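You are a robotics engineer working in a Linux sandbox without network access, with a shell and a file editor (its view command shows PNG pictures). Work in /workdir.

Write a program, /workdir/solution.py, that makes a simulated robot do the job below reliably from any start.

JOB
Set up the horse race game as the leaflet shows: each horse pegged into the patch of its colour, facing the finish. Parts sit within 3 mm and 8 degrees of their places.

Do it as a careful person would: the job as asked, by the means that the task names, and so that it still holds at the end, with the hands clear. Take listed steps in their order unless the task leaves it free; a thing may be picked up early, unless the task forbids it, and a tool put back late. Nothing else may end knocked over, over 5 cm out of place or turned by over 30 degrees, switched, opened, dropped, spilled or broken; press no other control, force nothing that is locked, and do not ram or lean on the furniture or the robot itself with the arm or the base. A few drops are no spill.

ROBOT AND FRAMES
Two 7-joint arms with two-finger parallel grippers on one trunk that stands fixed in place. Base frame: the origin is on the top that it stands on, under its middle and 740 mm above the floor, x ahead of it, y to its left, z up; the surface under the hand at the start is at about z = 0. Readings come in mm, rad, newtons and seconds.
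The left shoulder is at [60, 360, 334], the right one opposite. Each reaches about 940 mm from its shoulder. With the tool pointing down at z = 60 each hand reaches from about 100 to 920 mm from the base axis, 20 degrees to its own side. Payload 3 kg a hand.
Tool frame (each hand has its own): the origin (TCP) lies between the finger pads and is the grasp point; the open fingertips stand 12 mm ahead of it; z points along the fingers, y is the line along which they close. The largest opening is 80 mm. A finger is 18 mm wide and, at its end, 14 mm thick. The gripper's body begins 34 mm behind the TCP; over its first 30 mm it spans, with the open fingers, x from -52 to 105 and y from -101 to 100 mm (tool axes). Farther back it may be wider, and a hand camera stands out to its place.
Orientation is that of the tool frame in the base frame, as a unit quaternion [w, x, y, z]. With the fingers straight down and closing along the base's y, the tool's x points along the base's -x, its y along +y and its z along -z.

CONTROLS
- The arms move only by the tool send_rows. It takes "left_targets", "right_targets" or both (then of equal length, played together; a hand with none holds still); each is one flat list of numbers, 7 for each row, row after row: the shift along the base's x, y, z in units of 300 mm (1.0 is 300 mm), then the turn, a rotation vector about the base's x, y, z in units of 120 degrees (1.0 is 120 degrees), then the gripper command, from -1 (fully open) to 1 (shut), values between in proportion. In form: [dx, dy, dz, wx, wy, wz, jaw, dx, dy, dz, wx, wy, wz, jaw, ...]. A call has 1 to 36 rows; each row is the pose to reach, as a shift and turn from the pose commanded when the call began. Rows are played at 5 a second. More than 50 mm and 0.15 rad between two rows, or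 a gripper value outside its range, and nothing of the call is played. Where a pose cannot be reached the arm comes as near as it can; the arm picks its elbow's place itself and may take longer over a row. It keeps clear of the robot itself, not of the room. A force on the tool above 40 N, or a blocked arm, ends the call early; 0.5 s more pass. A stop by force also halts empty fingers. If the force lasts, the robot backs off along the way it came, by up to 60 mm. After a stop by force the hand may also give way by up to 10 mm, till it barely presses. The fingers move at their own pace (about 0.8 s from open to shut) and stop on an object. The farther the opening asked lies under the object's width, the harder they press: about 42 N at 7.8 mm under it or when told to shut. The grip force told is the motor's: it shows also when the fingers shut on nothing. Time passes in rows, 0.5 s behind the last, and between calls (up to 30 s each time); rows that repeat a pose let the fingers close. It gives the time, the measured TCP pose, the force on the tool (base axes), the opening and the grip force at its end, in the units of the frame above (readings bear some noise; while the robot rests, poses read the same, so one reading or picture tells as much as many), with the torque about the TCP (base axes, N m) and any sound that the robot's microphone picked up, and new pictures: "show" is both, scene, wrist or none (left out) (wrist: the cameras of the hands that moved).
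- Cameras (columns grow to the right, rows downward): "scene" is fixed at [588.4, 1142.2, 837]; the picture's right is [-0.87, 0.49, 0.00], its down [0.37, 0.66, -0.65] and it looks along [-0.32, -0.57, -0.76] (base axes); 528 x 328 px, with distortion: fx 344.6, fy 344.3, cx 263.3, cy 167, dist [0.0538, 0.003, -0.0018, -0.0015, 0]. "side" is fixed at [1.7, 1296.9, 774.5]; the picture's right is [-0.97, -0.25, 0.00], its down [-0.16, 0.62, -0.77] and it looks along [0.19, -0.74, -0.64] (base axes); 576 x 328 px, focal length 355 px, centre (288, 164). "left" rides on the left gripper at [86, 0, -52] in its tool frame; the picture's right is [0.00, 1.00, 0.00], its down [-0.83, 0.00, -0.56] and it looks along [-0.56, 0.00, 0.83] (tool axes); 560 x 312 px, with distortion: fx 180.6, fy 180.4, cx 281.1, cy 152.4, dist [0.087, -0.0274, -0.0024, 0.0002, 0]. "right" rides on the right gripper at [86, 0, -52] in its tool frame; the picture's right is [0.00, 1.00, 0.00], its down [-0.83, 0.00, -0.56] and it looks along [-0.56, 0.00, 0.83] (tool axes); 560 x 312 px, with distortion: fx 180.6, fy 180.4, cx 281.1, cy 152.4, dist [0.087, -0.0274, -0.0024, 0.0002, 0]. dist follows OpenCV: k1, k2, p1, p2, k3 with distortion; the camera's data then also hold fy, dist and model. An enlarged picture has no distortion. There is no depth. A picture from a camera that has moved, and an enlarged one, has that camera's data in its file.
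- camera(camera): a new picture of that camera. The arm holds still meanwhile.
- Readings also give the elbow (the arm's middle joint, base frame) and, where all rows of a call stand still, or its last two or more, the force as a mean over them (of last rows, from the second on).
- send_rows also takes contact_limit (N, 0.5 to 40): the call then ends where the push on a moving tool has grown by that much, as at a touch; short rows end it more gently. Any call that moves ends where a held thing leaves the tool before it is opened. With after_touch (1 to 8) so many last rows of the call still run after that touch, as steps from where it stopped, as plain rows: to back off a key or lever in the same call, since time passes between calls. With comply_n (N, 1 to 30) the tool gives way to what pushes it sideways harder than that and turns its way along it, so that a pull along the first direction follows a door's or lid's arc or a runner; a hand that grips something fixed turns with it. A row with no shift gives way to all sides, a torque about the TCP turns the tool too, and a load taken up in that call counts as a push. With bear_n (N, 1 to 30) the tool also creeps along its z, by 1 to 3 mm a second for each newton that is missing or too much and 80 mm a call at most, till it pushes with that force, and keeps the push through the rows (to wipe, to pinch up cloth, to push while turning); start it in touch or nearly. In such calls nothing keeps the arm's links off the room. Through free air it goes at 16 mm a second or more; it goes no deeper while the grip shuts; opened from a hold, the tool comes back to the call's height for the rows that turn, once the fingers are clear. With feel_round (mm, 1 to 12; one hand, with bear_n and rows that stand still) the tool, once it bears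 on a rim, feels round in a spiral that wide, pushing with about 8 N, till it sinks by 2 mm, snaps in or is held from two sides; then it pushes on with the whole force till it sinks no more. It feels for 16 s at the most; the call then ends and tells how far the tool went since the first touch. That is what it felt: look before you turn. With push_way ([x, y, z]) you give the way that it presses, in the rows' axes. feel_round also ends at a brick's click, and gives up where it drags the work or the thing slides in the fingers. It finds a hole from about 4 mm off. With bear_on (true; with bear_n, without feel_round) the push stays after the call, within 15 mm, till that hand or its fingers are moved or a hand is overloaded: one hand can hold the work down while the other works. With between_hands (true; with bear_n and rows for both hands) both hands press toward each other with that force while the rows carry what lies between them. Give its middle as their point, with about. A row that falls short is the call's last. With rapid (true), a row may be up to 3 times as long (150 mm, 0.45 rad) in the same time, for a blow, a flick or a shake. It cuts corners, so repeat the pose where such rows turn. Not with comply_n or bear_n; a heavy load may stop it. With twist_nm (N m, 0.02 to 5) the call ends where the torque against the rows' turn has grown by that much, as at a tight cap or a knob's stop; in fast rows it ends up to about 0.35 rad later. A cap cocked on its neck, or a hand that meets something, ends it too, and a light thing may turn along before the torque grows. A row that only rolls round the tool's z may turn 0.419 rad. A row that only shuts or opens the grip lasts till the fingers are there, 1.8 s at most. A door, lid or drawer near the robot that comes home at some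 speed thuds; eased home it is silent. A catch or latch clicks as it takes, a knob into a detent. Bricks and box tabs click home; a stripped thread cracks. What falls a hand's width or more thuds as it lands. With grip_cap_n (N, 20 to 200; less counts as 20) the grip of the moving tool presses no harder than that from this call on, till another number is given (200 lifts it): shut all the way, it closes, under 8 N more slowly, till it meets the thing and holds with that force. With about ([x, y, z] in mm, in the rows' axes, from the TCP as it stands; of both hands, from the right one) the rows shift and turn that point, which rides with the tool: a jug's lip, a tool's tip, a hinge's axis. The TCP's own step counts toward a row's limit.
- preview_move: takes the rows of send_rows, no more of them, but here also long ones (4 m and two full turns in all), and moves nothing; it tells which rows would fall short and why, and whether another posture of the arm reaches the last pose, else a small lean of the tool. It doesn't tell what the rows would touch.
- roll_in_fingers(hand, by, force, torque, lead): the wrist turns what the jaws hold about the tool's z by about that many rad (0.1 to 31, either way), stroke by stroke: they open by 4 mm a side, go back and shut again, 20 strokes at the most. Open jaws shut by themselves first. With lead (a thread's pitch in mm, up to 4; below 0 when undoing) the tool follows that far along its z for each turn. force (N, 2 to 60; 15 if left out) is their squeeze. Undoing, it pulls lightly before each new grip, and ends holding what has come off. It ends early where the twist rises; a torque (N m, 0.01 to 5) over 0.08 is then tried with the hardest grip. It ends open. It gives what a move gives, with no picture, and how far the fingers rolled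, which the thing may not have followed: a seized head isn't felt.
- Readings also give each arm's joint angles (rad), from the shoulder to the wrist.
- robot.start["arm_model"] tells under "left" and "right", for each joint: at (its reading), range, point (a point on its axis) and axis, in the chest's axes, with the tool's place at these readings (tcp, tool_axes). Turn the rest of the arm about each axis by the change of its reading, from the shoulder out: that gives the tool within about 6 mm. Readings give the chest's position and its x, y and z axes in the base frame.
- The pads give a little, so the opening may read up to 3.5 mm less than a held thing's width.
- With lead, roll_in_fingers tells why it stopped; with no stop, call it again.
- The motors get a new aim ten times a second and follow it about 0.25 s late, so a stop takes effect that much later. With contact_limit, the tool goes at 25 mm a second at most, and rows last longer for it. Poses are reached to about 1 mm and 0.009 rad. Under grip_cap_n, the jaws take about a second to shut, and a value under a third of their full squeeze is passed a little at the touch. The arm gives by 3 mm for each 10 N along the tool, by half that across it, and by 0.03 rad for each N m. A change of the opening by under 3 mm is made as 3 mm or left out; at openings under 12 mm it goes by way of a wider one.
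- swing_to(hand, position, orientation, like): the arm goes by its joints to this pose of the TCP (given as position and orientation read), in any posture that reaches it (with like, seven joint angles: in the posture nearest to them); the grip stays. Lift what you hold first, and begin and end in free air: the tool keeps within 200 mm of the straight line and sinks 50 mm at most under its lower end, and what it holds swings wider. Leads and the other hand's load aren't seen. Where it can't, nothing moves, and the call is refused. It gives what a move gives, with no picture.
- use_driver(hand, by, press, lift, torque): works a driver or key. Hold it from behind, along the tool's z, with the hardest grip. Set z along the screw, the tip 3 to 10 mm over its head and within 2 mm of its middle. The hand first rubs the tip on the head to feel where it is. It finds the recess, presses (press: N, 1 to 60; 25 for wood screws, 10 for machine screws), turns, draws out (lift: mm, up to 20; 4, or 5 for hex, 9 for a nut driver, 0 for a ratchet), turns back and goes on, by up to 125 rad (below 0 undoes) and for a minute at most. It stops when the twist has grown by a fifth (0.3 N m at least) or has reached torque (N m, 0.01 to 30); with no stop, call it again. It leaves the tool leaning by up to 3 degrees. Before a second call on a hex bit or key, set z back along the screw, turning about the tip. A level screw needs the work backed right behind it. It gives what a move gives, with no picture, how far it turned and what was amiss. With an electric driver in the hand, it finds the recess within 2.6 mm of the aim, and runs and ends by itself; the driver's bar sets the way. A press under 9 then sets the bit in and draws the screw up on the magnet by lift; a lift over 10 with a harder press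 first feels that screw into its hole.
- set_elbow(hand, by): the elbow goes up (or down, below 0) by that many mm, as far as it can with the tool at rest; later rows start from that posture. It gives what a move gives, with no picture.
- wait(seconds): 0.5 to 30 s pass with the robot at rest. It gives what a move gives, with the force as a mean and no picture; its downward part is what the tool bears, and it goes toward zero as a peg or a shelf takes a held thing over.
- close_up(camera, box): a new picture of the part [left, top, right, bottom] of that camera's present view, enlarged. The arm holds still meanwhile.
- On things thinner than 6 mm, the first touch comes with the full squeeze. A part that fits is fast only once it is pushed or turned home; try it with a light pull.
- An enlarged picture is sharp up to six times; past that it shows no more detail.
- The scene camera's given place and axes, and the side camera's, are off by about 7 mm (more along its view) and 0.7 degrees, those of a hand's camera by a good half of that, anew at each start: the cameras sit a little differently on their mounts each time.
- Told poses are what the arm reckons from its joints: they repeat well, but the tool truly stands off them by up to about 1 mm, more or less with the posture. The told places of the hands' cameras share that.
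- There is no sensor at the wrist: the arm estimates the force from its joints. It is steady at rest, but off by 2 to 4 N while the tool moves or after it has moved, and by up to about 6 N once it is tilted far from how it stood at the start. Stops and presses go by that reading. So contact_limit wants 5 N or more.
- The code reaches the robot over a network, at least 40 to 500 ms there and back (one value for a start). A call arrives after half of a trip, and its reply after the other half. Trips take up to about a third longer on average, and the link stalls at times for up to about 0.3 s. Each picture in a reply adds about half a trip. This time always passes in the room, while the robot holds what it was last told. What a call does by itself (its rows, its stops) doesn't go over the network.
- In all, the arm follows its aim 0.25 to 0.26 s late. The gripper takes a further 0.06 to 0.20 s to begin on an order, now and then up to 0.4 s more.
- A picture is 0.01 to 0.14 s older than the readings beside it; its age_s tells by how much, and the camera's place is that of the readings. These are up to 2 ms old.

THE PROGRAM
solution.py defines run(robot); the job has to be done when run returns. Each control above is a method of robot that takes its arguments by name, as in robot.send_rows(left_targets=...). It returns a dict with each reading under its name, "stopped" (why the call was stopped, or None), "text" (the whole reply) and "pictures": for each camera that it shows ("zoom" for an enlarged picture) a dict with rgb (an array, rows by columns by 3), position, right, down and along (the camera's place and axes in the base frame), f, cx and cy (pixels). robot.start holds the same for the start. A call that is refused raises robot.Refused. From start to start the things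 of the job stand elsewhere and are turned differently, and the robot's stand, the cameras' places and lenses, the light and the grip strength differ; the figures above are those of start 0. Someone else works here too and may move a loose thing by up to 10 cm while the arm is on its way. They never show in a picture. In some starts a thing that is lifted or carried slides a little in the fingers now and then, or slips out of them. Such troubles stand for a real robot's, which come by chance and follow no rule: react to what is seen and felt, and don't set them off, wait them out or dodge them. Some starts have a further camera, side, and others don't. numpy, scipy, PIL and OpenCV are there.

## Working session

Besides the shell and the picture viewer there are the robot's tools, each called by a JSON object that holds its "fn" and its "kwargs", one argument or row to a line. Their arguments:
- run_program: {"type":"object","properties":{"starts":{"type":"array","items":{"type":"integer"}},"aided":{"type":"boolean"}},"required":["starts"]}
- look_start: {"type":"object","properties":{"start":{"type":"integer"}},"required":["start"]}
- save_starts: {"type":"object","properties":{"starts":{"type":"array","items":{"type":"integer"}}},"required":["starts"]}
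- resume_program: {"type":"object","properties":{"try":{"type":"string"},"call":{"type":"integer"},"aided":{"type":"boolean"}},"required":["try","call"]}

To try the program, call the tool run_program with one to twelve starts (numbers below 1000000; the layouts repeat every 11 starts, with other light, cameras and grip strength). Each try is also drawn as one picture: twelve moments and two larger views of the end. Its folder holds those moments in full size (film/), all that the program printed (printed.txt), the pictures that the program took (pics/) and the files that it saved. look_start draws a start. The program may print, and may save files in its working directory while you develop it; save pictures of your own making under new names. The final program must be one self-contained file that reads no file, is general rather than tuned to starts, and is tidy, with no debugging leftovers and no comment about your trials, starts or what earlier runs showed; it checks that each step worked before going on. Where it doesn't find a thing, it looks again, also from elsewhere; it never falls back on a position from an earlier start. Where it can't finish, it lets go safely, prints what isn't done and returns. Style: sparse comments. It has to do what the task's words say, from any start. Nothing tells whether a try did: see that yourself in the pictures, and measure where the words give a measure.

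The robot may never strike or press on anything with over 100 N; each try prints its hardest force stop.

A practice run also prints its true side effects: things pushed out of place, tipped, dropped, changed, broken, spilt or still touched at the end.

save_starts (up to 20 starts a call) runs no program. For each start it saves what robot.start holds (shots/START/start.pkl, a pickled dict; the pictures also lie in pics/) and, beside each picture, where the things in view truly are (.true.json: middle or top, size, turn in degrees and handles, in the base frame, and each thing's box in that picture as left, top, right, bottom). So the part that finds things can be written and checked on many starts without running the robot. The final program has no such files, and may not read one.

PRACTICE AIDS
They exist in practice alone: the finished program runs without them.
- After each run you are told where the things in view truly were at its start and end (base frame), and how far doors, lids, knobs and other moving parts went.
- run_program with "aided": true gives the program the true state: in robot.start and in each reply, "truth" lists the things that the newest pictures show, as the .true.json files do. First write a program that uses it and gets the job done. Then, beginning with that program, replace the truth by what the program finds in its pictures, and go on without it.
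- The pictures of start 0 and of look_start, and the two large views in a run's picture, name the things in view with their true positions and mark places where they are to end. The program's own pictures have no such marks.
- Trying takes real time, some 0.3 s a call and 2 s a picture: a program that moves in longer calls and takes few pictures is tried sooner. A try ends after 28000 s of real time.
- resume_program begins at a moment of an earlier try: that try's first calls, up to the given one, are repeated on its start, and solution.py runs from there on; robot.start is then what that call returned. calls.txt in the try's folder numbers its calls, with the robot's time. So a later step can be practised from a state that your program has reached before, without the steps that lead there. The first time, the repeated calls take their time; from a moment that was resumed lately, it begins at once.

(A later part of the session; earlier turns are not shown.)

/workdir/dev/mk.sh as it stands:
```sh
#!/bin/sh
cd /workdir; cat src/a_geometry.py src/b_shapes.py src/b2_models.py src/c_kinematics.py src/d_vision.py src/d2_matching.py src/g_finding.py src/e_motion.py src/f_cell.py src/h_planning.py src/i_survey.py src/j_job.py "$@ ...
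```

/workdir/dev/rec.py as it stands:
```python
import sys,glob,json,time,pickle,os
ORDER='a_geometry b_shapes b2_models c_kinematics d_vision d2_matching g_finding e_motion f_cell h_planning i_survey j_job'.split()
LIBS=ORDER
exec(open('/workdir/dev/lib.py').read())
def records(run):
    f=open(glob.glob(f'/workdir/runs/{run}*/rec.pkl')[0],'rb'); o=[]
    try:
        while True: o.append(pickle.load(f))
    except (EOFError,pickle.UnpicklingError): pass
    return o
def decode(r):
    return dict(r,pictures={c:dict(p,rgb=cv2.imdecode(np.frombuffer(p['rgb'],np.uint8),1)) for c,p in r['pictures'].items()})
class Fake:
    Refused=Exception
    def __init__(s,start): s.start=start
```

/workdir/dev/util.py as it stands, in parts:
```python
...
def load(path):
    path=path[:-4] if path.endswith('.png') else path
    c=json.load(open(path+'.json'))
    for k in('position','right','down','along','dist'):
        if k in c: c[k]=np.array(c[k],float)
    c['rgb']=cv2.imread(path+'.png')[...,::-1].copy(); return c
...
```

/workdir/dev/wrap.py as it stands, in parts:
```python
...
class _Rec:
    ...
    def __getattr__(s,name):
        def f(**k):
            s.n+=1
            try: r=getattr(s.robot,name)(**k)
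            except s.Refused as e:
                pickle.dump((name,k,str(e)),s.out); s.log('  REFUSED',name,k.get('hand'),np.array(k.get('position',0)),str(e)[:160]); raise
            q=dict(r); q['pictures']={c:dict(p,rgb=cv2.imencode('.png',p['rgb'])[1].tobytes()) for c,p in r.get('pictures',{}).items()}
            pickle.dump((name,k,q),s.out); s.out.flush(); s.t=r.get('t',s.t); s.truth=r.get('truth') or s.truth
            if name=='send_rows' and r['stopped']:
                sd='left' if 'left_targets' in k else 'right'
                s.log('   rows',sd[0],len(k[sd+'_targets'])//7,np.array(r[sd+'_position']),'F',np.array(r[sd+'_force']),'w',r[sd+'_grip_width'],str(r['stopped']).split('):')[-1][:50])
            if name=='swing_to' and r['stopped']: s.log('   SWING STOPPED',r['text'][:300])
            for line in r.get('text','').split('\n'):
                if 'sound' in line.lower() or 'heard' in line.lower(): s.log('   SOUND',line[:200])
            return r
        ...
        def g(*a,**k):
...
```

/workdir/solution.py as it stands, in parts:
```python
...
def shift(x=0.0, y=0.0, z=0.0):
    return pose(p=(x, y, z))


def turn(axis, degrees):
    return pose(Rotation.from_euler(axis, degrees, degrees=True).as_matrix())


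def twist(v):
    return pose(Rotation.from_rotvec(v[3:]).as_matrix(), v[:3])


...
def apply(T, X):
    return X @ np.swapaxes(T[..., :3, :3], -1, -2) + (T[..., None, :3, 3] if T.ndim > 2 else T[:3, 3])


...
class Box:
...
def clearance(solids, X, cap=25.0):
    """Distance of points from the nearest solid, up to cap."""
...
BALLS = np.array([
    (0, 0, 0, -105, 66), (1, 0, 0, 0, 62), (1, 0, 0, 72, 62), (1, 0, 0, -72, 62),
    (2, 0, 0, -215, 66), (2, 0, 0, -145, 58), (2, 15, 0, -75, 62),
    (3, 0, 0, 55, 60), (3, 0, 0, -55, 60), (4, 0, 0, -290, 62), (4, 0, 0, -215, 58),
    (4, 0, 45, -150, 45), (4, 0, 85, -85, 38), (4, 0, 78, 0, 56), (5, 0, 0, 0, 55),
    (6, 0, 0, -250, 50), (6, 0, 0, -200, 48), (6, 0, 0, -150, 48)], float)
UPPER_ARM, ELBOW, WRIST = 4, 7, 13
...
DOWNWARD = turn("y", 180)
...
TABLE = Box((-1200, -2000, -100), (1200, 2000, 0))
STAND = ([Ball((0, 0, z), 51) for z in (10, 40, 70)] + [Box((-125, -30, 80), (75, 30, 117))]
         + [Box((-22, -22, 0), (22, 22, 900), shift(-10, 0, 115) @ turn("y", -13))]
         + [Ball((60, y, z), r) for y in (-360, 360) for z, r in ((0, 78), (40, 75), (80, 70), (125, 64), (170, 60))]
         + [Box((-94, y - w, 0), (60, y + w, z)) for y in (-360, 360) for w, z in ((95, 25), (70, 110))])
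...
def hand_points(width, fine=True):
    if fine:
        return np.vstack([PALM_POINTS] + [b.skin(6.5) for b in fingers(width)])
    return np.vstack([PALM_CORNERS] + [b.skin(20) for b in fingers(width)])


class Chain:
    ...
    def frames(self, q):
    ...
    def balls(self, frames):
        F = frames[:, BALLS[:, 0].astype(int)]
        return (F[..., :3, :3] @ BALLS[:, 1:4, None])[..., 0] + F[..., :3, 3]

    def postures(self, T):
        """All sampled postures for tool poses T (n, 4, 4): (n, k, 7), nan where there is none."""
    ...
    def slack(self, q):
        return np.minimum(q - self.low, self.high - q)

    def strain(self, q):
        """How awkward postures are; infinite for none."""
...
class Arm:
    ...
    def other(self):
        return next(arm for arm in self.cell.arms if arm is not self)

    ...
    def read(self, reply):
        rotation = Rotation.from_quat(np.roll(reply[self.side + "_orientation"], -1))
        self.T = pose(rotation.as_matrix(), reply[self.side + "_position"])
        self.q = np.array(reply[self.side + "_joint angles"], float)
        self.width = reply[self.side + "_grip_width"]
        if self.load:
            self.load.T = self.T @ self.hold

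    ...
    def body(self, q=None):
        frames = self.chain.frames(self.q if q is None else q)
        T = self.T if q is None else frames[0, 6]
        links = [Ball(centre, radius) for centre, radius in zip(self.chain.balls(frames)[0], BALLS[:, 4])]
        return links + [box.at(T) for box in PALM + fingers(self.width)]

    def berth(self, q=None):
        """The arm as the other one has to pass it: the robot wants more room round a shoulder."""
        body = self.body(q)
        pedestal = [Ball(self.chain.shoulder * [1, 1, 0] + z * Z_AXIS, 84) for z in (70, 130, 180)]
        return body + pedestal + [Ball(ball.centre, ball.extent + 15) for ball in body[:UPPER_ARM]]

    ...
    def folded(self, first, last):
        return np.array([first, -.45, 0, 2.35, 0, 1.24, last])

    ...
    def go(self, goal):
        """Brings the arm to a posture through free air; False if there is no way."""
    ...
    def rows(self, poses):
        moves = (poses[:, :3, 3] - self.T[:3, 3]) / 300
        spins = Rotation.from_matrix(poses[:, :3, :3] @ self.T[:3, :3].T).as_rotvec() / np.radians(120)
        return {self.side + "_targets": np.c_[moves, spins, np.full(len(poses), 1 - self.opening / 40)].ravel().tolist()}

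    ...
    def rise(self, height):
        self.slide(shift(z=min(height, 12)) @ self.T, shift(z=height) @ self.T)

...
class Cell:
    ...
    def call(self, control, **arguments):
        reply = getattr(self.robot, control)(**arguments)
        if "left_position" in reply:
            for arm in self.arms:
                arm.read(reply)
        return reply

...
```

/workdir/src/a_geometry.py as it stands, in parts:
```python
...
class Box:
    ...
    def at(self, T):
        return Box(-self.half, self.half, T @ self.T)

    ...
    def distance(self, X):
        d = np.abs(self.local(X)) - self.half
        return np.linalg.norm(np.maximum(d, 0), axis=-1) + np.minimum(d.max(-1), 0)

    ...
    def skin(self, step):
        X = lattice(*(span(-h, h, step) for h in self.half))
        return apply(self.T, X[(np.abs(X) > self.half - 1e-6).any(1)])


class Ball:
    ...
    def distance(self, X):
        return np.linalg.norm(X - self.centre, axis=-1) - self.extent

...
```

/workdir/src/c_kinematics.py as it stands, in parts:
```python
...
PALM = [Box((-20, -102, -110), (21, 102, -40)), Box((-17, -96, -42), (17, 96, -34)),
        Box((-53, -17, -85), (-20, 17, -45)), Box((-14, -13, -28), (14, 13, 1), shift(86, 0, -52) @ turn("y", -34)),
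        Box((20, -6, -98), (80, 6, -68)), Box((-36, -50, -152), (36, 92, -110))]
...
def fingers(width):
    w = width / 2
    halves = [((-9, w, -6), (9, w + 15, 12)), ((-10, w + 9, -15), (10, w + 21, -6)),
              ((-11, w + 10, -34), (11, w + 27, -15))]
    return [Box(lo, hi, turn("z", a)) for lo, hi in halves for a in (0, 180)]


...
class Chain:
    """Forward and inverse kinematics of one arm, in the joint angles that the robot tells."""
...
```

View /workdir/runs/017_start8/film.png

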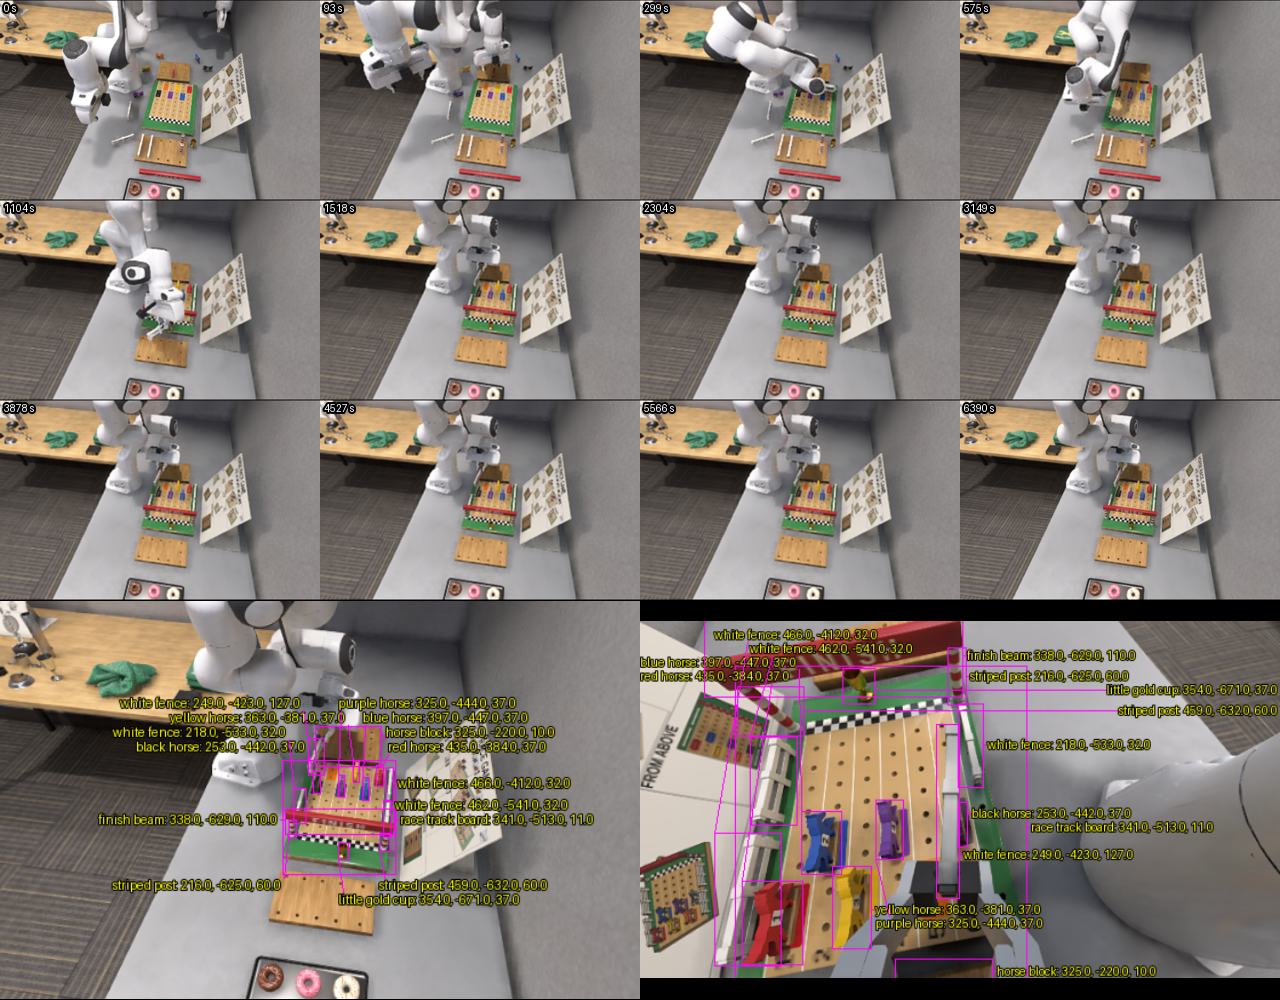

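```bash
cd /workdir; python3 - <<'E'
import re
s=open('dev/wrap.py').read()
s=s.replace("            s.n+=1\n            try: r=getattr","            s.n+=1\n            if s.n>1300: s.log('CALL CAP'); raise RuntimeError('call cap')\n            try: r=getattr")
open('dev/wrap.py','w').write(s)
E
cat > dev/probe2.py <<'E'


# PROBE
import pickle,time
def run(robot):
    cell=Cell(robot); L,Rr=cell.arms; rng=np.random.default_rng(1); out=open('probe.pkl','wb'); t0=time.time()
    log=open('log.txt','w')
    room=[TABLE,Box((715,-2000,0),(900,2000,1200)),Box((-500,500,0),(900,2000,1200)),Box((-100,-2000,0),(900,40,58)),
          Box((470,-2000,0),(900,-230,285)),Box((150,-2000,0),(900,-700,125))]
    Arm.surroundings=lambda a:room+STAND+a.other.berth()
    P=hand_points(80,False)
    def gap(a,q,solids,own=False):
        fr=a.chain.frames(q); b=a.chain.balls(fr); k=ELBOW if own else UPPER_ARM
        return np.minimum(clearance(solids,apply(fr[:,6],P),150).min(1),(clearance(solids,b[:,k:],220)-BALLS[k:,4]).min(1))
    def selfgap(a,q):
        fr=a.chain.frames(q); b=a.chain.balls(fr); X=apply(fr[:,6],P); g=[]
        for i in range(WRIST-1):
            g.append(np.linalg.norm(X-b[:,i,None],axis=-1)-BALLS[i,4])
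            if i<ELBOW: g.append(np.linalg.norm(b[:,WRIST:]-b[:,i,None],axis=-1)-BALLS[i,4]-BALLS[WRIST:,4])
        return np.hstack(g).min(1)
    def robotgap(a,q): return np.minimum(np.minimum(gap(a,q,STAND,True),gap(a,q,a.other.body())),selfgap(a,q)+10)
    def swing(a,q,cat):
        T=a.chain.frames(q)[0,6]; row=dict(cat=cat,side=a.side,q0=a.q.copy(),q=q.copy(),qo=a.other.q.copy(),w=a.width,wo=a.other.width)
        try:
            r=cell.call('swing_to',hand=a.side,position=T[:3,3].tolist(),like=q.tolist(),orientation=np.roll(Rotation.from_matrix(T[:3,:3]).as_quat(),1).tolist())
            row.update(ok=True,q1=a.q.copy(),stopped=r['stopped'])
        except robot.Refused as e:
            row.update(ok=False,why=str(e))
            try: row['preview']=robot.preview_move(**a.rows(T[None]))['text']
            except robot.Refused as e: row['preview']='REF '+str(e)
        pickle.dump(row,out); out.flush(); return row['ok']
    Arm.swing=lambda a,q:swing(a,q,'go')
    def fresh(a,lo,hi,n=600):
        T=np.array([shift(*rng.uniform(lo,hi))@turn('z',rng.uniform(0,360))@turn('y',rng.choice([0,rng.uniform(0,55)]))@turn('z',rng.uniform(0,360))@DOWNWARD for _ in range(n)])
        q=a.chain.postures(T); s=a.chain.strain(q); k=s.argmin(1); q=q[np.arange(n),k]; return q[s.min(1)<3]
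    def near(a,n=150):
        T=np.array([shift(*rng.normal(0,28,3))@a.T@twist(np.r_[0,0,0,rng.normal(0,[.12,.12,.4])]) for _ in range(n)])
        T=T[T[:,2,2]<-.5]; q=a.chain.postures(T); d=np.nan_to_num(np.linalg.norm(q-a.q,axis=2),nan=9)+rng.uniform(0,.25,q.shape[:2])
        q=q[np.arange(len(T)),d.argmin(1)]; return q[d.min(1)<1.1]
    def walk(a,cat,lo,hi,rounds,steps,top=75):
        for _ in range(rounds):
            q=fresh(a,lo,hi); g=robotgap(a,q); q=q[(g>55)&(g<95)&(gap(a,q,room)>40)]
            if not any(a.go(x) for x in q[:3]): continue
            for _ in range(steps):
                q=near(a)
                if not len(q): break
                p=a.chain.frames(q)[:,6,:3,3]; q=q[(a.chain.slack(q).min(1)>.2)&(gap(a,q,room)>35)&(p>np.array(lo)-40).all(1)&(p<np.array(hi)+40).all(1)]
                if not len(q): break
                x=q[np.abs(robotgap(a,q)-rng.uniform(8,top)).argmin()]; path=np.linspace(a.q,x,8)
                if gap(a,path,room).min()>25 and robotgap(a,path).min()>5: swing(a,x,cat)
            print(cat,round(time.time()-t0),file=log,flush=True)
    for a in cell.arms:
        if a.T[2,3]<335: a.rise(335-a.T[2,3])
    L.rest=L.folded(np.radians(20),-.8)
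    print(Rr.go(Rr.folded(-np.pi/2,-.8)),file=log,flush=True)
    walk(L,'own',(40,60,50),(300,400,220),14,14,55)
    walk(L,'trunk',(20,-150,100),(220,150,330),10,14,55)
    walk(L,'other90',(80,-480,100),(380,-150,330),22,14)
    L.go(L.folded(0,-.8))
    # joint limits
    for j,side in((3,1),(5,-1),(6,-1),(6,1),(4,1),(4,-1),(2,1),(2,-1)):
        base=np.array([.4,0,0,2.1,0,1,-.8])
        for _ in range(5 if j in(3,5) else 2):
            q=base+rng.normal(0,[.2,.2,.3,.2,.6 if j!=5 else 1.5,.3,1],(400,7)); end=(L.chain.high if side>0 else L.chain.low)[j]; q[:,j]=end-side*.35
            if j==3: q[:,1]-=.5
            q=q[(L.chain.slack(q).min(1)>.3)]; q=q[(robotgap(L,q)>45)&(gap(L,q,room)>60)]
            if not any(L.go(x) for x in q[:3]): continue
            x=L.q.copy()
            for slack in(.25,.18,.13,.09,.06,.035):
                x[j]=end-side*slack
                if gap(L,x,room)[0]>30 and robotgap(L,x)[0]>5: swing(L,x.copy(),f'limit{j}')
        print('limit',j,round(time.time()-t0),file=log,flush=True)
    L.go(L.folded(0,-.8))
    for a,b in((-3,0),(-3.3,.5),(-3.3,1.8),(-2,1.8),(-1.3,1.8),(-2.5,1.2)):
        L.go(L.folded(0,a)); swing(L,L.folded(0,b),'roll'); L.go(L.folded(0,b)); swing(L,L.folded(0,a),'roll')
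    L.go(L.folded(0,-.8)); Rr.go(Rr.folded(-.6,-.8))
    walk(L,'other35',(80,-330,100),(400,-100,400),8,14)
    L.go(L.folded(0,-.8))
    walk(Rr,'own',(40,-560,105),(300,-150,260),10,14,55)
    walk(Rr,'other0',(60,60,50),(380,330,300),14,14)
    print('end',file=log,flush=True)
E
dev/mk.sh dev/probe2.py; python3 -c "import ast;ast.parse(open('/workdir/solution.py').read())"
```

```text
(no output)
```

{"fn": "run_program", "kwargs": {
  "starts": [8],
  "aided": true
}}

```text
start 8: the program ran to its end; ended at 2160 s after 1503 calls; force stops 0; side effects: none; picture: runs/018_start8/film.png
truly, at the start (base frame, mm): race track board middle [341.0, -512.0, 11.0], turned -92.0 degrees; red horse middle [325.0, -263.0, 35.0], turned -90.0 degrees; blue horse middle [475.0, -77.0, 25.0], turned -66.0 degrees; yellow horse middle [137.0, -238.0, 25.0], turned 24.0 degrees; purple horse middle [138.0, -473.0, 25.0], turned -153.0 degrees; orange horse middle [206.0, -82.0, 25.0], turned -10.0 degrees; black horse middle [544.0, -174.0, 25.0], turned -173.0 degrees; white fence middle [225.0, -798.0, 30.0], turned -90.0 degrees; white fence middle [270.0, -798.0, 30.0], turned -90.0 degrees; white fence middle [116.0, -595.0, 20.0], turned -84.0 degrees; white fence middle [130.0, -774.0, 20.0], turned 31.0 degrees; striped post middle [415.0, -750.0, 58.0], turned -90.0 degrees; striped post middle [415.0, -798.0, 58.0], turned -90.0 degrees; little gold cup middle [469.0, -748.0, 25.0], turned -119.0 degrees; finish beam middle [375.0, -908.0, 13.0], turned -89.0 degrees; fence block middle [325.0, -798.0, 10.0], turned -90.0 degrees
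truly, at the end (base frame, mm): race track board middle [341.0, -512.0, 11.0], turned -92.0 degrees; red horse middle [325.0, -263.0, 35.0], turned -90.0 degrees; blue horse middle [475.0, -77.0, 25.0], turned -66.0 degrees; yellow horse middle [137.0, -238.0, 25.0], turned 24.0 degrees; purple horse middle [138.0, -473.0, 25.0], turned -153.0 degrees; orange horse middle [206.0, -82.0, 25.0], turned -10.0 degrees; black horse middle [544.0, -174.0, 25.0], turned -173.0 degrees; white fence middle [225.0, -798.0, 30.0], turned -90.0 degrees; white fence middle [270.0, -798.0, 30.0], turned -90.0 degrees; white fence middle [116.0, -595.0, 20.0], turned -84.0 degrees; white fence middle [130.0, -774.0, 20.0], turned 31.0 degrees; striped post middle [415.0, -750.0, 58.0], turned -90.0 degrees; striped post middle [415.0, -798.0, 58.0], turned -90.0 degrees; little gold cup middle [469.0, -748.0, 25.0], turned -119.0 degrees; finish beam middle [375.0, -908.0, 13.0], turned -89.0 degrees
```

```bash
cd /workdir; tail -2 runs/018_start8/log.txt; cat > dev/s1.py <<'E'
import pickle,glob,collections,re,numpy as np
np.set_printoptions(precision=2,suppress=True,linewidth=220)
f=open('/workdir/runs/018_start8/probe.pkl','rb'); D=[]
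try:
    while 1: D.append(pickle.load(f))
except EOFError: pass
if __name__=='__main__':
  C=collections.Counter((r['cat'],r['side'],r['ok']) for r in D)
  for k in sorted(C): print(k,C[k])
  C=collections.Counter((r['cat'],re.sub(r'-?\d+(\.\d+)?','N',r['preview'].split('short:')[-1])[:230]) for r in D if not r['ok'])
  for k in sorted(C): print(C[k],k)
  for r in D:
    if r['cat'][:5]=='limit' and (not r['ok'] or np.abs(r['q1']-r['q']).max()>.04): print(r['cat'],r['ok'],r['q'],r.get('q1'))
    if r['cat']=='roll': print('roll',r['ok'],r['q0'][6].round(1),r['q'][6],r.get('q1'))
E
python3 dev/s1.py
```

```text
other0 1477
end
('go', 'left', False) 6
('go', 'left', True) 137
('go', 'right', True) 37
('limit3', 'left', False) 2
('limit3', 'left', True) 22
('limit4', 'left', True) 24
('limit5', 'left', True) 30
('limit6', 'left', True) 24
('other0', 'right', False) 6
('other0', 'right', True) 189
('other35', 'left', False) 21
('other35', 'left', True) 91
('other90', 'left', False) 45
('other90', 'left', True) 262
('own', 'left', False) 16
('own', 'left', True) 180
('own', 'right', False) 7
('own', 'right', True) 133
('roll', 'left', True) 12
('trunk', 'left', False) 14
('trunk', 'left', True) 126
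6 ('go', 'every row is in reach')
1 ('limit3', " row N (row N: the arm would meet the robot's body; short by N mm and N rad; no clear posture reaches the last pose from here; it does with the tool turned by [N, N, N] rad about the base axes)")
1 ('limit3', 'every row is in reach')
2 ('other0', ' row N (row N: the arm would meet the other arm; short by N mm and N rad; no clear posture reaches the last pose from here; it does with the tool turned by [N, N, N] rad about the base axes)')
3 ('other0', " row N (row N: the arm would meet the robot's body; short by N mm and N rad; no clear posture reaches the last pose from here; it does with the tool turned by [N, N, N] rad about the base axes)")
1 ('other0', 'every row is in reach')
10 ('other35', ' row N (row N: the arm would meet the other arm; short by N mm and N rad; no clear posture reaches the last pose from here; it does with the tool turned by [N, N, N] rad about the base axes)')
11 ('other35', 'every row is in reach')
1 ('other90', ' row N (row N: the arm would meet the other arm; short by N mm and N rad; another posture of the arm reaches the last pose)')
26 ('other90', ' row N (row N: the arm would meet the other arm; short by N mm and N rad; no clear posture reaches the last pose from here; it does with the tool turned by [N, N, N] rad about the base axes)')
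1 ('other90', " row N (row N: the arm would meet the robot's body; short by N mm and N rad; another posture of the arm reaches the last pose)")
17 ('other90', 'every row is in reach')
6 ('own', " row N (row N: the arm would meet the robot's body; short by N mm and N rad; no clear posture reaches the last pose from here; it does with the tool turned by [N, N, N] rad about the base axes)")
17 ('own', 'every row is in reach')
1 ('trunk', ' row N (row N: the arm would meet the other arm; short by N mm and N rad; another posture of the arm reaches the last pose)')
4 ('trunk', ' row N (row N: the arm would meet the other arm; short by N mm and N rad; no clear posture reaches the last pose from here; it does with the tool turned by [N, N, N] rad about the base axes)')
9 ('trunk', 'every row is in reach')
limit3 False [ 0.49 -0.13  0.39  2.98  0.65  1.25  0.25] None
limit3 False [ 0.49 -0.13  0.39  3.    0.65  1.25  0.25] None
roll True -3.0 0.0 [-0.02 -0.45  0.02  2.35  0.01  1.24 -0.01]
roll True -0.0 -3.0 [ 0.05 -0.45 -0.04  2.35 -0.02  1.24 -2.98]
roll True -3.3 0.5 [-0.02 -0.45  0.02  2.35  0.01  1.24  0.49]
roll True 0.5 -3.3 [ 0.02 -0.45 -0.02  2.35 -0.    1.24 -3.29]
roll True -3.3 1.8 [-0.04 -0.45  0.03  2.35  0.01  1.24  1.79]
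roll True 1.8 -3.3 [ 0.02 -0.45 -0.02  2.35 -0.01  1.24 -3.29]
roll True -2.0 1.8 [-0.02 -0.45  0.01  2.35  0.    1.24  1.8 ]
roll True 1.8 -2.0 [ 0.02 -0.45 -0.02  2.35 -0.01  1.24 -1.99]
roll True -1.3 1.8 [-0.04 -0.45  0.03  2.35  0.02  1.24  1.78]
roll True 1.8 -1.3 [ 0.01 -0.45 -0.01  2.35 -0.01  1.24 -1.3 ]
roll True -2.5 1.2 [-0.02 -0.45  0.01  2.35  0.01  1.24  1.19]
roll True 1.2 -2.5 [ 0.04 -0.45 -0.03  2.35 -0.01  1.24 -2.48]
```

```bash
cd /workdir; cat > dev/s2.py <<'E'
exec(open('/workdir/dev/rec.py').read())
exec(open('/workdir/dev/s1.py').read().split("if __name__")[0])
for f in sorted(glob.glob('/workdir/dev/cache/sw_*.pkl')):
    D+=[dict(r,cat=f[-10:-4],w=r['width'],preview='') for r in pickle.load(open(f,'rb'))]
start=pickle.load(open('/workdir/runs/017_start8/rec.pkl','rb')); CH={s:Chain(start,s) for s in('left','right')}
HB=['palm','palm2','coupl','cam','bracket','top','fing']
def movers(side,q,w):
    c=CH[side]; fr=c.frames(q); b=c.balls(fr)
    hp=[x.skin(12) for x in PALM]+[np.vstack([x.skin(8) for x in fingers(w)])]
    return [(b[:,i,None],BALLS[i,4]) for i in range(len(BALLS))]+[(apply(fr[:,6],p),0) for p in hp],b
MN=[f'b{i}' for i in range(len(BALLS))]+HB
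ON=['tr_low','tr_bar','mast','own_col','own_foot','oth_col','oth_foot']+[f'o{i}' for i in range(len(BALLS))]+['ohand']+[f's{i}' for i in range(13)]
def feats(r,n=7):
    s=r['side']; o='right' if s=='left' else 'left'; qe=r['q1'] if r['ok'] else r['q']
    M,b=movers(s,np.linspace(r['q0'],qe,n),r['w']); fo=CH[o].frames(r['qo']); bo=CH[o].balls(fo)[0]
    col={'right':STAND[5:10],'left':STAND[10:15]}; foot={'right':STAND[15:17],'left':STAND[17:19]}
    O=[STAND[:3],STAND[3:4],STAND[4:5],col[s],foot[s],col[o],foot[o]]+[[Ball(c,x)] for c,x in zip(bo,BALLS[:,4])]+[[x.at(fo[0,6]) for x in PALM+fingers(r['wo'])]]
    G=np.full((n,len(M),len(ON)),300.)
    for i,(X,rad) in enumerate(M):
        for j,S in enumerate(O):
            if i<7 and j in(3,4): continue
            G[:,i,j]=np.min([x.distance(X).min(1) for x in S],0)-rad
        for k in range(13):
            if (i>=18) or (i>=13 and k<9) or (9<=i<13 and k<4): G[:,i,len(O)+k]=np.linalg.norm(X-b[:,k,None],axis=-1).min(1)-rad-BALLS[k,4]
    return G
if __name__=='__main__':
    for r in D: r['G']=feats(r).astype(np.float32)
    pickle.dump((D,MN,ON),open('/workdir/dev/cache/probeG.pkl','wb'))
E
time python3 dev/s2.py; cat > dev/s3.py <<'E'
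import pickle,numpy as np,collections
np.set_printoptions(precision=1,suppress=True,linewidth=250)
D,MN,ON=pickle.load(open('/workdir/dev/cache/probeG.pkl','rb'))
ok=np.array([r['G'][1:].min(0) for r in D if r['ok']]); lo=ok.min(0)
cols=[j for j in range(len(ON)) if lo[:,j].min()<70]
print(' '*8+' '.join(f'{ON[j][-7:]:>7}' for j in cols))
for i,m in enumerate(MN):
    if lo[i].min()<70: print(f'{m:8}'+' '.join(f'{lo[i,j]:7.0f}' if lo[i,j]<70 else '      .' for j in cols))
seen=[];C=collections.Counter()
for r in D:
    if r['ok'] or any(np.abs(r['q']-s).max()<.03 for s in seen): continue
    seen.append(r['q']); g=r['G'][1:].min(0); d=np.where(g<90,g-lo,99); o=np.argsort(d.ravel())[:3]; o2=np.argsort(g.ravel())[:1]
    f=lambda k:f'{MN[k//len(ON)]}-{ON[k%len(ON)]} {g.ravel()[k]:.0f}/{lo.ravel()[k]:.0f}'
    print(r['cat'],r['side'][0],'ROWS' if 'every' in r['preview'] else '',f(o2[0]),'|',', '.join(f(k) for k in o if d.ravel()[k]<3))
E
python3 dev/s3.py
```

```text
         tr_low  tr_bar    mast own_col wn_foot oth_col th_foot      o0      o1      o2      o3      o4      o5      o6      o8      o9     o10     o11     o12     o13     o14     o17   ohand      s0      s1      s2      s3     s11     s12
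b3            .       .       .       .       .       .       .       .       .       .       .       .       .       .       .       .       .       .      56      58       .       .      68       .       .       .       .       .       .
b7            .       .      15       .       .       .       .       .       .       .       .       .       .       .       .       .       .       .       .       .       .       .       .       .       .       .       .       .       .
b8            .       .      12       .       .       .       .       .       .       .       .       .       .       .       .       .       .       .       .       .       .       .       .       .       .       .       .       .       .
b9            .       .       6       .       .       .       .       .       .       .       .       .       .       .       .       .       .       .       .       .       .       .       .       .       .       .       .       .       .
b10           .       .      18       .       .       .       .       .       .       .       .       .       .       .       .       .       .       .       .       .       .       .       .       .       .       .       .       .       .
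b11           .       .      23       .       .       .       .       .       .       .       .       .       .       .       .       .       .       .       .       .       .       .       .       .       .      45      52       .       .
b12           .       .       5       .       .       .       .       .       .       .      64       .       .       .       .       .       .       .       .       .       .       .       .       .      51       7       6       .       .
b13           .      47       8       .       .       .       .       .      53       .      15      60      62      58       .       .       .       .       .       .       .       .      14      63      65      24      24       .       .
b14           .       .      19       .       .       .       .       .       .      68      61       .      60      62      69       .       .       .       .       .       .       .      37       .       .      47      42       .       .
b15           .       .      19       .       .       .       .      65      43      23      13      17      11      13      20      51      26      21       4      41      39      68       6       .       .      25      19       .       .
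b16           .       .      34       .       .       .       .      53      54      20      24      33      29      13      34       .       .      45      37       .       .       .      16       .       .      36      24       .       .
b17           .      64      49       .       .      69       .      52      66      22      31      46      32      28      57       .       .       .       .       .       .       .      32       .       .      56      45       .       .
palm         38      17      10      24      15      24      45      22      34       9      10       6      10      28      42       .       .       .       .       .       .       .      10      33      49       3       9       .      43
palm2        39      16      11      20      12      30      45      27      39      14      25      12      15      36       .       .       .       .       .       .       .       .      14      50      49       1      11       .       .
coupl        59      17      38      67      65      60       .      51      46      26      23      54      48      62       .       .       .       .       .       .       .       .      34      68       .      57       .       .       .
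cam          37      13       8      61       .      41      38      33      33      11      24      29      26      42      56       .       .       .       .       .       .       .      24      43      57      18       5       .       .
bracket      68      43      36       .       .      55       .      53      65      19      47      63      54       .      61       .       .       .       .       .       .       .      51       .       .      44      33       .       .
top          64      42       8      49       .      55       .      33      39       8      12      20       8      19      48       .       .       .       .       .       .       .      11      46       .      34      24      66      33
fing         41       7       8      26      34      20      57      27      65      25      36      36      38      66       .       .       .       .       .       .       .       .      18      44      40       9      18       .       .
own l ROWS palm-own_col 37/24 | 
own l ROWS b12-s3 16/6 | 
own l ROWS b9-mast 17/6 | b10-mast 19/18
own l ROWS cam-mast 19/8 | 
own l ROWS b9-mast 9/6 | b7-mast 12/15, b9-mast 9/6
own l  palm-own_col 29/24 | top-s0 40/46, top-own_col 46/49
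own l  palm-own_col 29/24 | top-own_col 49/49, top-s0 48/46
own l  palm-own_col 26/24 | palm-own_col 26/24, top-own_col 50/49
own l  palm-own_col 32/24 | top-own_col 50/49, top-s0 46/46
own l  palm-own_col 26/24 | top-own_col 49/49, top-s0 46/46, palm-own_col 26/24
own l  palm-own_col 31/24 | top-s0 41/46, top-own_col 45/49
own l ROWS b10-mast 19/18 | b10-mast 19/18, b16-tr_bar 89/88
own l ROWS coupl-tr_bar 24/17 | b17-tr_bar 62/64, top-tr_low 64/64, top-tr_bar 43/42
own l ROWS palm-s2 17/3 | 
own l ROWS cam-s2 16/18 | b6-mast 59/71, cam-s2 16/18, bracket-s2 44/44
own l ROWS palm-s3 0/9 | palm-s3 0/9, palm2-s3 3/11
trunk l  palm-o2 12/9 | palm-o2 12/9
trunk l  palm-o2 9/9 | palm-o2 9/9
trunk l  palm-o2 12/9 | palm-o1 36/34, palm-o2 12/9, palm2-o1 41/39
trunk l ROWS b15-o4 25/17 | 
trunk l ROWS b15-o4 28/17 | 
go l ROWS palm-tr_bar 55/17 | 
go l ROWS palm-o4 34/6 | coupl-mast 41/38
trunk l  palm-o2 17/9 | b14-o6 59/62, coupl-o4 54/54
trunk l ROWS b15-o6 33/13 | 
trunk l ROWS b15-o6 9/13 | b15-o7 76/80, b15-o6 9/13, palm-mast 12/10
trunk l ROWS b15-o4 35/17 | b14-o6 46/62, b14-o5 45/60, b14-o4 70/77
trunk l ROWS b15-o5 39/11 | b14-o6 44/62, b14-o5 48/60, b14-o4 76/77
trunk l  b15-o4 11/17 | b14-o4 51/77, b14-o5 39/60, b15-o4 11/17
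trunk l ROWS b15-o4 18/17 | b14-o5 52/60, b14-o6 58/62, b14-o4 74/77
trunk l ROWS b15-o2 31/23 | b14-o4 70/77, b14-o2 67/68
trunk l ROWS top-o2 14/8 | b14-o5 55/60, b16-o4 30/33, b14-o4 73/77
other90 l  palm-o2 8/9 | palm-o2 8/9
other90 l  b15-o2 11/23 | b14-o2 56/68, b15-o2 11/23, b16-o2 21/20
other90 l  b15-o2 10/23 | b15-o2 10/23, b14-o2 59/68, b16-o2 14/20
other90 l  palm-o2 14/9 | 
other90 l  palm-o2 15/9 | 
other90 l  top-o5 10/8 | fing-o2 20/25, top-o6 21/19, top-o5 10/8
other90 l  palm-o2 20/9 | 
other90 l  palm-o2 13/9 | 
other90 l  palm-o2 8/9 | palm2-o2 11/14, palm-o2 8/9
other90 l ROWS palm-o2 18/9 | 
other90 l  palm-o2 10/9 | palm-o2 10/9
other90 l  b14-mast 20/19 | b14-mast 20/19
other90 l ROWS cam-o2 17/11 | 
other90 l ROWS cam-o2 31/11 | b10-o6 86/118
other90 l ROWS cam-o2 16/11 | 
other90 l ROWS cam-o2 7/11 | cam-o2 7/11, b14-o2 64/68
other90 l  bracket-o2 17/19 | b14-o2 30/68, cam-o0 28/33, bracket-o2 17/19
other90 l ROWS cam-o2 16/11 | b14-o2 60/68
other90 l  cam-o2 9/11 | cam-o2 9/11
other90 l  palm-o2 11/9 | palm-o2 11/9
other90 l ROWS b15-o4 8/17 | b15-o4 8/17, b16-o4 30/33
other90 l  b16-o2 11/20 | b14-o4 54/77, b16-o2 11/20, b15-o2 15/23
other90 l  palm-o2 19/9 | 
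other90 l  palm-o2 13/9 | 
other90 l ROWS b16-o2 24/20 | b14-o2 57/68, b15-o2 24/23
other90 l  cam-o2 9/11 | cam-o2 9/11
other90 l  palm2-o2 19/14 | fing-o2 28/25
other90 l  palm-o2 12/9 | palm-o2 12/9
other90 l  palm-o2 14/9 | 
other90 l  palm-o2 13/9 | 
other90 l  palm-o2 15/9 | 
other90 l ROWS top-o2 21/8 | 
other90 l ROWS b15-o8 43/20 | b14-o6 64/62
other90 l  b15-o6 10/13 | b15-o6 10/13, b14-o6 60/62
other90 l  b17-o2 14/22 | b17-o2 14/22, coupl-o0 53/51, coupl-o2 28/26
other90 l ROWS coupl-o2 27/26 | b14-o4 77/77, coupl-o2 27/26
other90 l ROWS palm-o2 26/9 | 
other90 l ROWS palm-o2 14/9 | 
other90 l  palm-o2 11/9 | palm2-o2 13/14, palm-o2 11/9
other90 l  palm2-o2 15/14 | palm2-o2 15/14, fing-o2 27/25
other90 l  palm-o2 18/9 | 
other90 l ROWS b16-o2 17/20 | b14-o2 59/68, b16-o2 17/20, b17-o2 23/22
other90 l ROWS top-o2 44/8 | b14-o2 68/68
other90 l ROWS top-o2 22/8 | b14-o2 64/68
other90 l ROWS b9-mast 18/6 | 
limit3 l ROWS palm-own_col 33/24 | palm2-s0 47/50
other35 l  b15-o2 10/23 | b15-o2 10/23, b16-o2 15/20
other35 l  cam-o2 18/11 | fing-o2 19/25, bracket-o4 60/63, cam-o4 28/29
other35 l  cam-o4 12/29 | bracket-o4 41/63, cam-o4 12/29, fing-o2 17/25
other35 l  fing-o2 23/25 | fing-o2 23/25
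other35 l  cam-o2 7/11 | cam-o2 7/11
other35 l ROWS b10-mast 19/18 | b10-mast 19/18
other35 l ROWS b10-mast 22/18 | 
other35 l ROWS b10-mast 16/18 | b10-mast 16/18
other35 l ROWS b15-o8 15/20 | b14-o8 55/69, b15-o8 15/20, b16-o8 30/34
other35 l ROWS palm-o2 31/9 | b14-o8 66/69
other35 l  cam-o2 12/11 | b14-o2 54/68, palm-s11 73/74, cam-o2 12/11
other35 l  b14-o2 28/68 | b14-o2 28/68, b14-o1 82/116
other35 l  palm-o2 14/9 | 
other35 l  palm-o2 10/9 | b15-o8 16/20, b14-o8 67/69, palm-o2 10/9
other35 l  b14-o2 36/68 | b14-o2 36/68
other35 l ROWS palm-o2 24/9 | 
other35 l ROWS cam-o2 19/11 | bracket-o1 53/65, b14-o2 56/68, cam-o0 26/33
other35 l ROWS cam-o0 18/33 | cam-o0 18/33, b14-o2 60/68, bracket-o1 61/65
other35 l ROWS top-o2 36/8 | 
other35 l ROWS top-o2 33/8 | 
other35 l ROWS top-o2 22/8 | b14-o2 66/68
own r ROWS cam-s2 2/18 | cam-s2 2/18, bracket-s2 30/44
own r ROWS palm2-s3 1/11 | palm2-s3 1/11, coupl-s3 63/73, palm-s3 1/9
own r ROWS palm-s3 -1/9 | palm2-s3 -1/11, palm-s3 -1/9, coupl-s3 66/73
own r ROWS palm-s3 9/9 | palm-s3 9/9
own r ROWS palm-s3 6/9 | palm-s3 6/9, palm2-s3 11/11
own r ROWS fing-s3 11/18 | fing-s3 11/18, palm2-s1 46/49, fing-s1 38/40
own r ROWS palm2-s3 11/11 | fing-s3 16/18, palm2-s3 11/11, fing-s0 45/44
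other0 r  b16-o3 13/24 | b17-o3 19/31, b16-o3 13/24
other0 r  palm-o0 26/22 | palm2-oth_col 30/30, palm2-o0 30/27
other0 r  palm-oth_col 22/24 | palm2-oth_col 27/30, palm-oth_col 22/24
other0 r  palm-oth_col 11/24 | palm2-oth_col 16/30, palm-oth_col 11/24
other0 r ROWS b13-o3 22/15 | 
other0 r  palm2-o3 18/25 | fing-o3 22/36, palm2-o3 18/25
start3 l  palm-s0 90/33 | 
start3 l  b14-o2 76/68 | 
start3 l  coupl-tr_bar 28/17 | coupl-tr_low 57/59
start3 l  top-s3 56/24 | 
start3 l  b12-s3 70/6 | 
start3 l  palm-oth_col 18/24 | palm2-oth_col 23/30, palm-oth_col 18/24, b15-o2 23/23
start3 l  palm-oth_col 19/24 | top-oth_col 37/55, palm2-oth_col 23/30, palm-oth_col 19/24
start3 l  palm-oth_col 18/24 | palm2-oth_col 23/30, palm-oth_col 18/24, b15-o2 23/23
start3 l  palm-oth_col 19/24 | top-oth_col 37/55, palm2-oth_col 23/30, palm-oth_col 19/24
start3 l  palm-oth_col 15/24 | b14-o2 56/68, palm-oth_col 15/24, palm2-oth_col 21/30
start3 l  palm-oth_col 22/24 | palm2-oth_foot 39/45, palm-oth_foot 39/45, palm2-oth_col 27/30
start3 l  b16-o2 22/20 | b14-o2 67/68, palm2-oth_col 31/30, palm-o0 23/22
start3 l  palm-oth_col 17/24 | palm2-oth_col 22/30, palm-oth_col 17/24, b14-o2 63/68
start3 l  palm-oth_col 19/24 | top-oth_col 37/55, b14-o2 56/68, palm2-oth_col 23/30
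start3 l  b16-o2 19/20 | b14-o2 59/68, b16-o2 19/20, b17-o2 24/22
start3 l  b16-o2 24/20 | b14-o2 62/68, coupl-oth_foot 78/80, top-oth_col 57/55
start3 l  b15-o2 24/23 | top-oth_col 44/55, b14-o2 65/68, coupl-oth_foot 77/80
start3 l  b15-o2 25/23 | top-oth_col 41/55, coupl-oth_foot 79/80, b14-o2 66/68
start0 r  b13-o5 -74/62 | b13-o5 -74/62, b13-o6 -51/58, b14-o7 48/144
start0 r  palm-o3 -31/10 | b13-o4 -0/60, b13-o5 5/62, b12-o5 37/83
start0 r  b13-o6 -13/58 | b14-o7 56/144, b13-o7 7/89, b13-o6 -13/58
start0 r  palm-o3 12/10 | b12-o6 61/88, b13-o5 37/62, b13-o4 44/60
start0 r  palm-o3 -28/10 | b13-o5 -7/62, b12-o6 25/88, b13-o6 9/58
start0 l  b12-s1 54/51 | 
start0 r  top-o3 79/12 | 
start0 l  top-s12 104/33 | 
start0 l  top-mast 15/8 | bracket-tr_bar 30/43, palm-tr_low 34/38, palm2-tr_low 37/39
start0 l  top-mast 17/8 | 
start0 l  top-mast 19/8 | b10-s3 80/81, b14-s3 41/42
start0 l  palm-mast 18/10 | b14-s3 38/42, b10-s3 78/81
start0 l  palm-mast 18/10 | b14-s3 37/42, b10-s3 78/81
start0 l  palm-mast 28/10 | palm-tr_low 35/38, palm2-tr_low 37/39, b10-s3 79/81
start0 l  b14-s3 40/42 | b10-s3 79/81, b14-s3 40/42
start0 l  b14-s3 37/42 | b14-s3 37/42, b10-s3 77/81
start0 l  b14-s3 35/42 | b14-s3 35/42, b10-s3 76/81, coupl-tr_low 62/59
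start0 l  palm-mast 34/10 | b14-s3 34/42, b10-s3 76/81, coupl-tr_low 61/59
start0 l  palm-mast 31/10 | b14-s3 35/42, b10-s3 76/81
start0 l  palm-mast 28/10 | b14-s3 36/42, b10-s3 77/81
start0 l  palm-mast 33/10 | b14-s3 35/42, b10-s3 76/81
start0 l  b14-s3 39/42 | b14-s3 39/42, b10-s3 79/81
start0 l  b14-s3 38/42 | b14-s3 38/42, b10-s3 78/81
start0 l  palm-mast 17/10 | palm2-tr_low 34/39, palm-tr_low 34/38, bracket-tr_bar 39/43
start0 l  palm-mast 17/10 | b10-s3 79/81, b14-s3 40/42
start0 l  palm-mast 17/10 | b14-s3 37/42, palm2-tr_low 35/39, b10-s3 77/81
start0 l  palm-mast 19/10 | b14-s3 38/42, b10-s3 78/81
start0 l  palm-mast 18/10 | b14-s3 38/42, b10-s3 78/81
start0 r  palm-oth_foot 16/45 | palm-oth_foot 16/45, palm2-oth_foot 22/45, top-oth_col 49/55
start0 r  palm-oth_foot 16/45 | palm-oth_foot 16/45, palm2-oth_foot 22/45, top-oth_col 49/55
start0 r  palm-oth_foot 16/45 | palm-oth_foot 16/45, palm2-oth_foot 22/45, top-oth_col 49/55
start0 r  palm-oth_foot 13/45 | palm-oth_foot 13/45, palm2-oth_foot 18/45, top-oth_col 33/55
start0 r  palm-oth_foot 13/45 | palm-oth_foot 13/45, palm2-oth_foot 18/45, top-oth_col 33/55
start8 l  palm-o2 46/9 | 
start8 l  top-o2 41/8 | 
start8 l  palm-o2 39/9 | b14-o2 65/68
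start8 l  palm-o2 60/9 | 
start8 l  palm-o2 52/9 | 
start8 l  palm-o2 41/9 | 
start8 l  palm-o2 38/9 | 
start8 l  palm-o2 37/9 | b14-o2 51/68
start8 l  palm-o2 37/9 | 
start8 l  palm-o2 45/9 | b14-o2 61/68
start8 l  top-o2 31/8 | b14-o2 64/68
start8 l  top-o2 31/8 | b14-o2 64/68
start8 l  top-o2 30/8 | b14-o2 40/68
start8 l  b15-o2 41/23 | b14-o2 52/68
start8 l  palm2-o2 -15/14 | bracket-o4 16/63, b14-o6 16/62, fing-o2 -14/25
start8 l  fing-o2 -59/25 | fing-o2 -59/25, fing-o1 11/65, palm2-o2 -39/14
start8 l  b14-o8 63/69 | b14-o8 63/69
start8 l  fing-o2 -23/25 | fing-o2 -23/25, fing-o1 42/65, palm2-o2 -9/14
start8 l  fing-o2 2/25 | b14-o8 28/69, fing-o2 2/25, b14-o6 52/62
start8 l  b15-o8 -2/20 | b14-o8 18/69, b15-o8 -2/20, b14-o6 41/62
start8 l  b15-o8 -37/20 | b14-o6 -7/62, b14-o7 83/144, b14-o8 10/69
start8 l  fing-o2 -1/25 | b14-o8 35/69, fing-o2 -1/25, b14-o6 46/62
start8 l  b14-o8 -1/69 | b14-o8 -1/69, b17-o8 20/57, b16-o8 5/34
start8 l  fing-o2 -56/25 | fing-o2 -56/25, fing-o1 11/65, palm2-o2 -36/14
start8 l  palm2-o2 -11/14 | fing-o2 -7/25, palm2-o2 -11/14, palm-o2 -7/9
start8 l  fing-o2 11/25 | b14-o8 38/69, fing-o2 11/25
start8 l  fing-o2 37/25 | b14-o8 65/69
start8 l  fing-o2 -6/25 | fing-o2 -6/25, palm2-o2 -1/14, b14-o8 55/69
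start8 l  fing-o2 -3/25 | fing-o2 -3/25, b14-o8 52/69, palm2-o2 6/14
start8 r  b12-s2 4/7 | b13-s2 18/24, b12-s2 4/7, cam-own_col 58/61
start8 r  b15-s3 19/19 | b16-s3 24/24, b17-s3 45/45, b15-s3 19/19
start8 l  b14-o2 32/68 | b14-o2 32/68
start8 l  palm-o2 36/9 | b14-o2 51/68
start8 l  b16-o2 48/20 | b14-o2 65/68
start8 l  b15-o2 54/23 | b14-o2 62/68
start8 l  palm-oth_col 46/24 | b14-o2 55/68
start8 l  palm-oth_col 26/24 | b14-o2 48/68, palm2-oth_col 31/30, palm-oth_col 26/24
start8 l  palm-oth_col 29/24 | b14-o2 55/68
start8 l  palm-o2 17/9 | b14-o2 32/68
start8 l  b15-o2 35/23 | b14-o2 37/68
start8 l  palm-o2 33/9 | b14-o2 39/68
start8 l  b15-o2 38/23 | b14-o2 44/68
start8 l  b15-o2 47/23 | b14-o2 58/68
start8 l  b15-o2 48/23 | b14-o2 59/68
start8 l  palm-o2 1/9 | b14-o2 58/68, palm-o2 1/9
start8 l  b14-o2 21/68 | b14-o2 21/68, b14-o1 89/116
start8 l  b14-o2 76/68 | 
start8 l  b14-o2 61/68 | b14-o2 61/68
start8 l  palm-oth_col 54/24 | b14-o2 59/68
start8 l  palm-oth_col 60/24 | b14-o2 69/68
start8 l  palm-o2 22/9 | b14-o2 57/68
start8 r  palm2-own_foot 15/12 | bracket-own_col 82/82, cam-own_col 61/61, palm-own_col 27/24
start8 r  palm2-own_foot 15/12 | bracket-own_col 82/82, cam-own_col 61/61, palm-own_col 26/24
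start8 r  palm2-own_foot 15/12 | bracket-own_col 82/82, cam-own_col 61/61, palm-own_col 26/24
start8 r  b15-s2 49/25 | 
start8 r  b12-s2 95/7 | 
start8 r  palm-own_col 15/24 | b17-s0 64/84, b17-s1 87/105, b17-s2 39/56
start8 r  b12-s2 87/7 | 
start8 r  b15-s2 97/25 | 
start8 r  b12-s2 69/7 | 
start8 r  top-s2 6/34 | top-s2 6/34, top-s1 55/77, b17-s2 36/56
start8 r  b12-s3 78/6 | 
start8 r  top-s3 6/24 | top-s1 55/77, top-s0 26/46, top-s3 6/24
start8 r  top-s3 5/24 | top-s1 55/77, top-s0 26/46, top-s3 5/24
start8 r  b12-s3 93/6 | 
start8 r  top-s12 105/33 | 
start8 r  b15-s2 64/25 | b15-s1 84/82
start8 r  palm-s2 93/3 | 
start8 r  top-s12 103/33 | 
start8 r  top-s12 103/33 | 
start8 r  palm-own_col 16/24 | b17-s2 35/56, b17-s0 64/84, b17-s1 87/105
start8 r  b15-s2 91/25 | 
start8 r  top-s12 105/33 | 
start8 r  top-s3 55/24 | 
start8 r  top-s2 6/34 | top-s2 6/34, top-s1 57/77, top-s0 29/46
start8 r  top-s12 116/33 | 
start8 r  top-s12 112/33 | 
real	0m54.558s
user	0m54.647s
sys	0m0.080s
```

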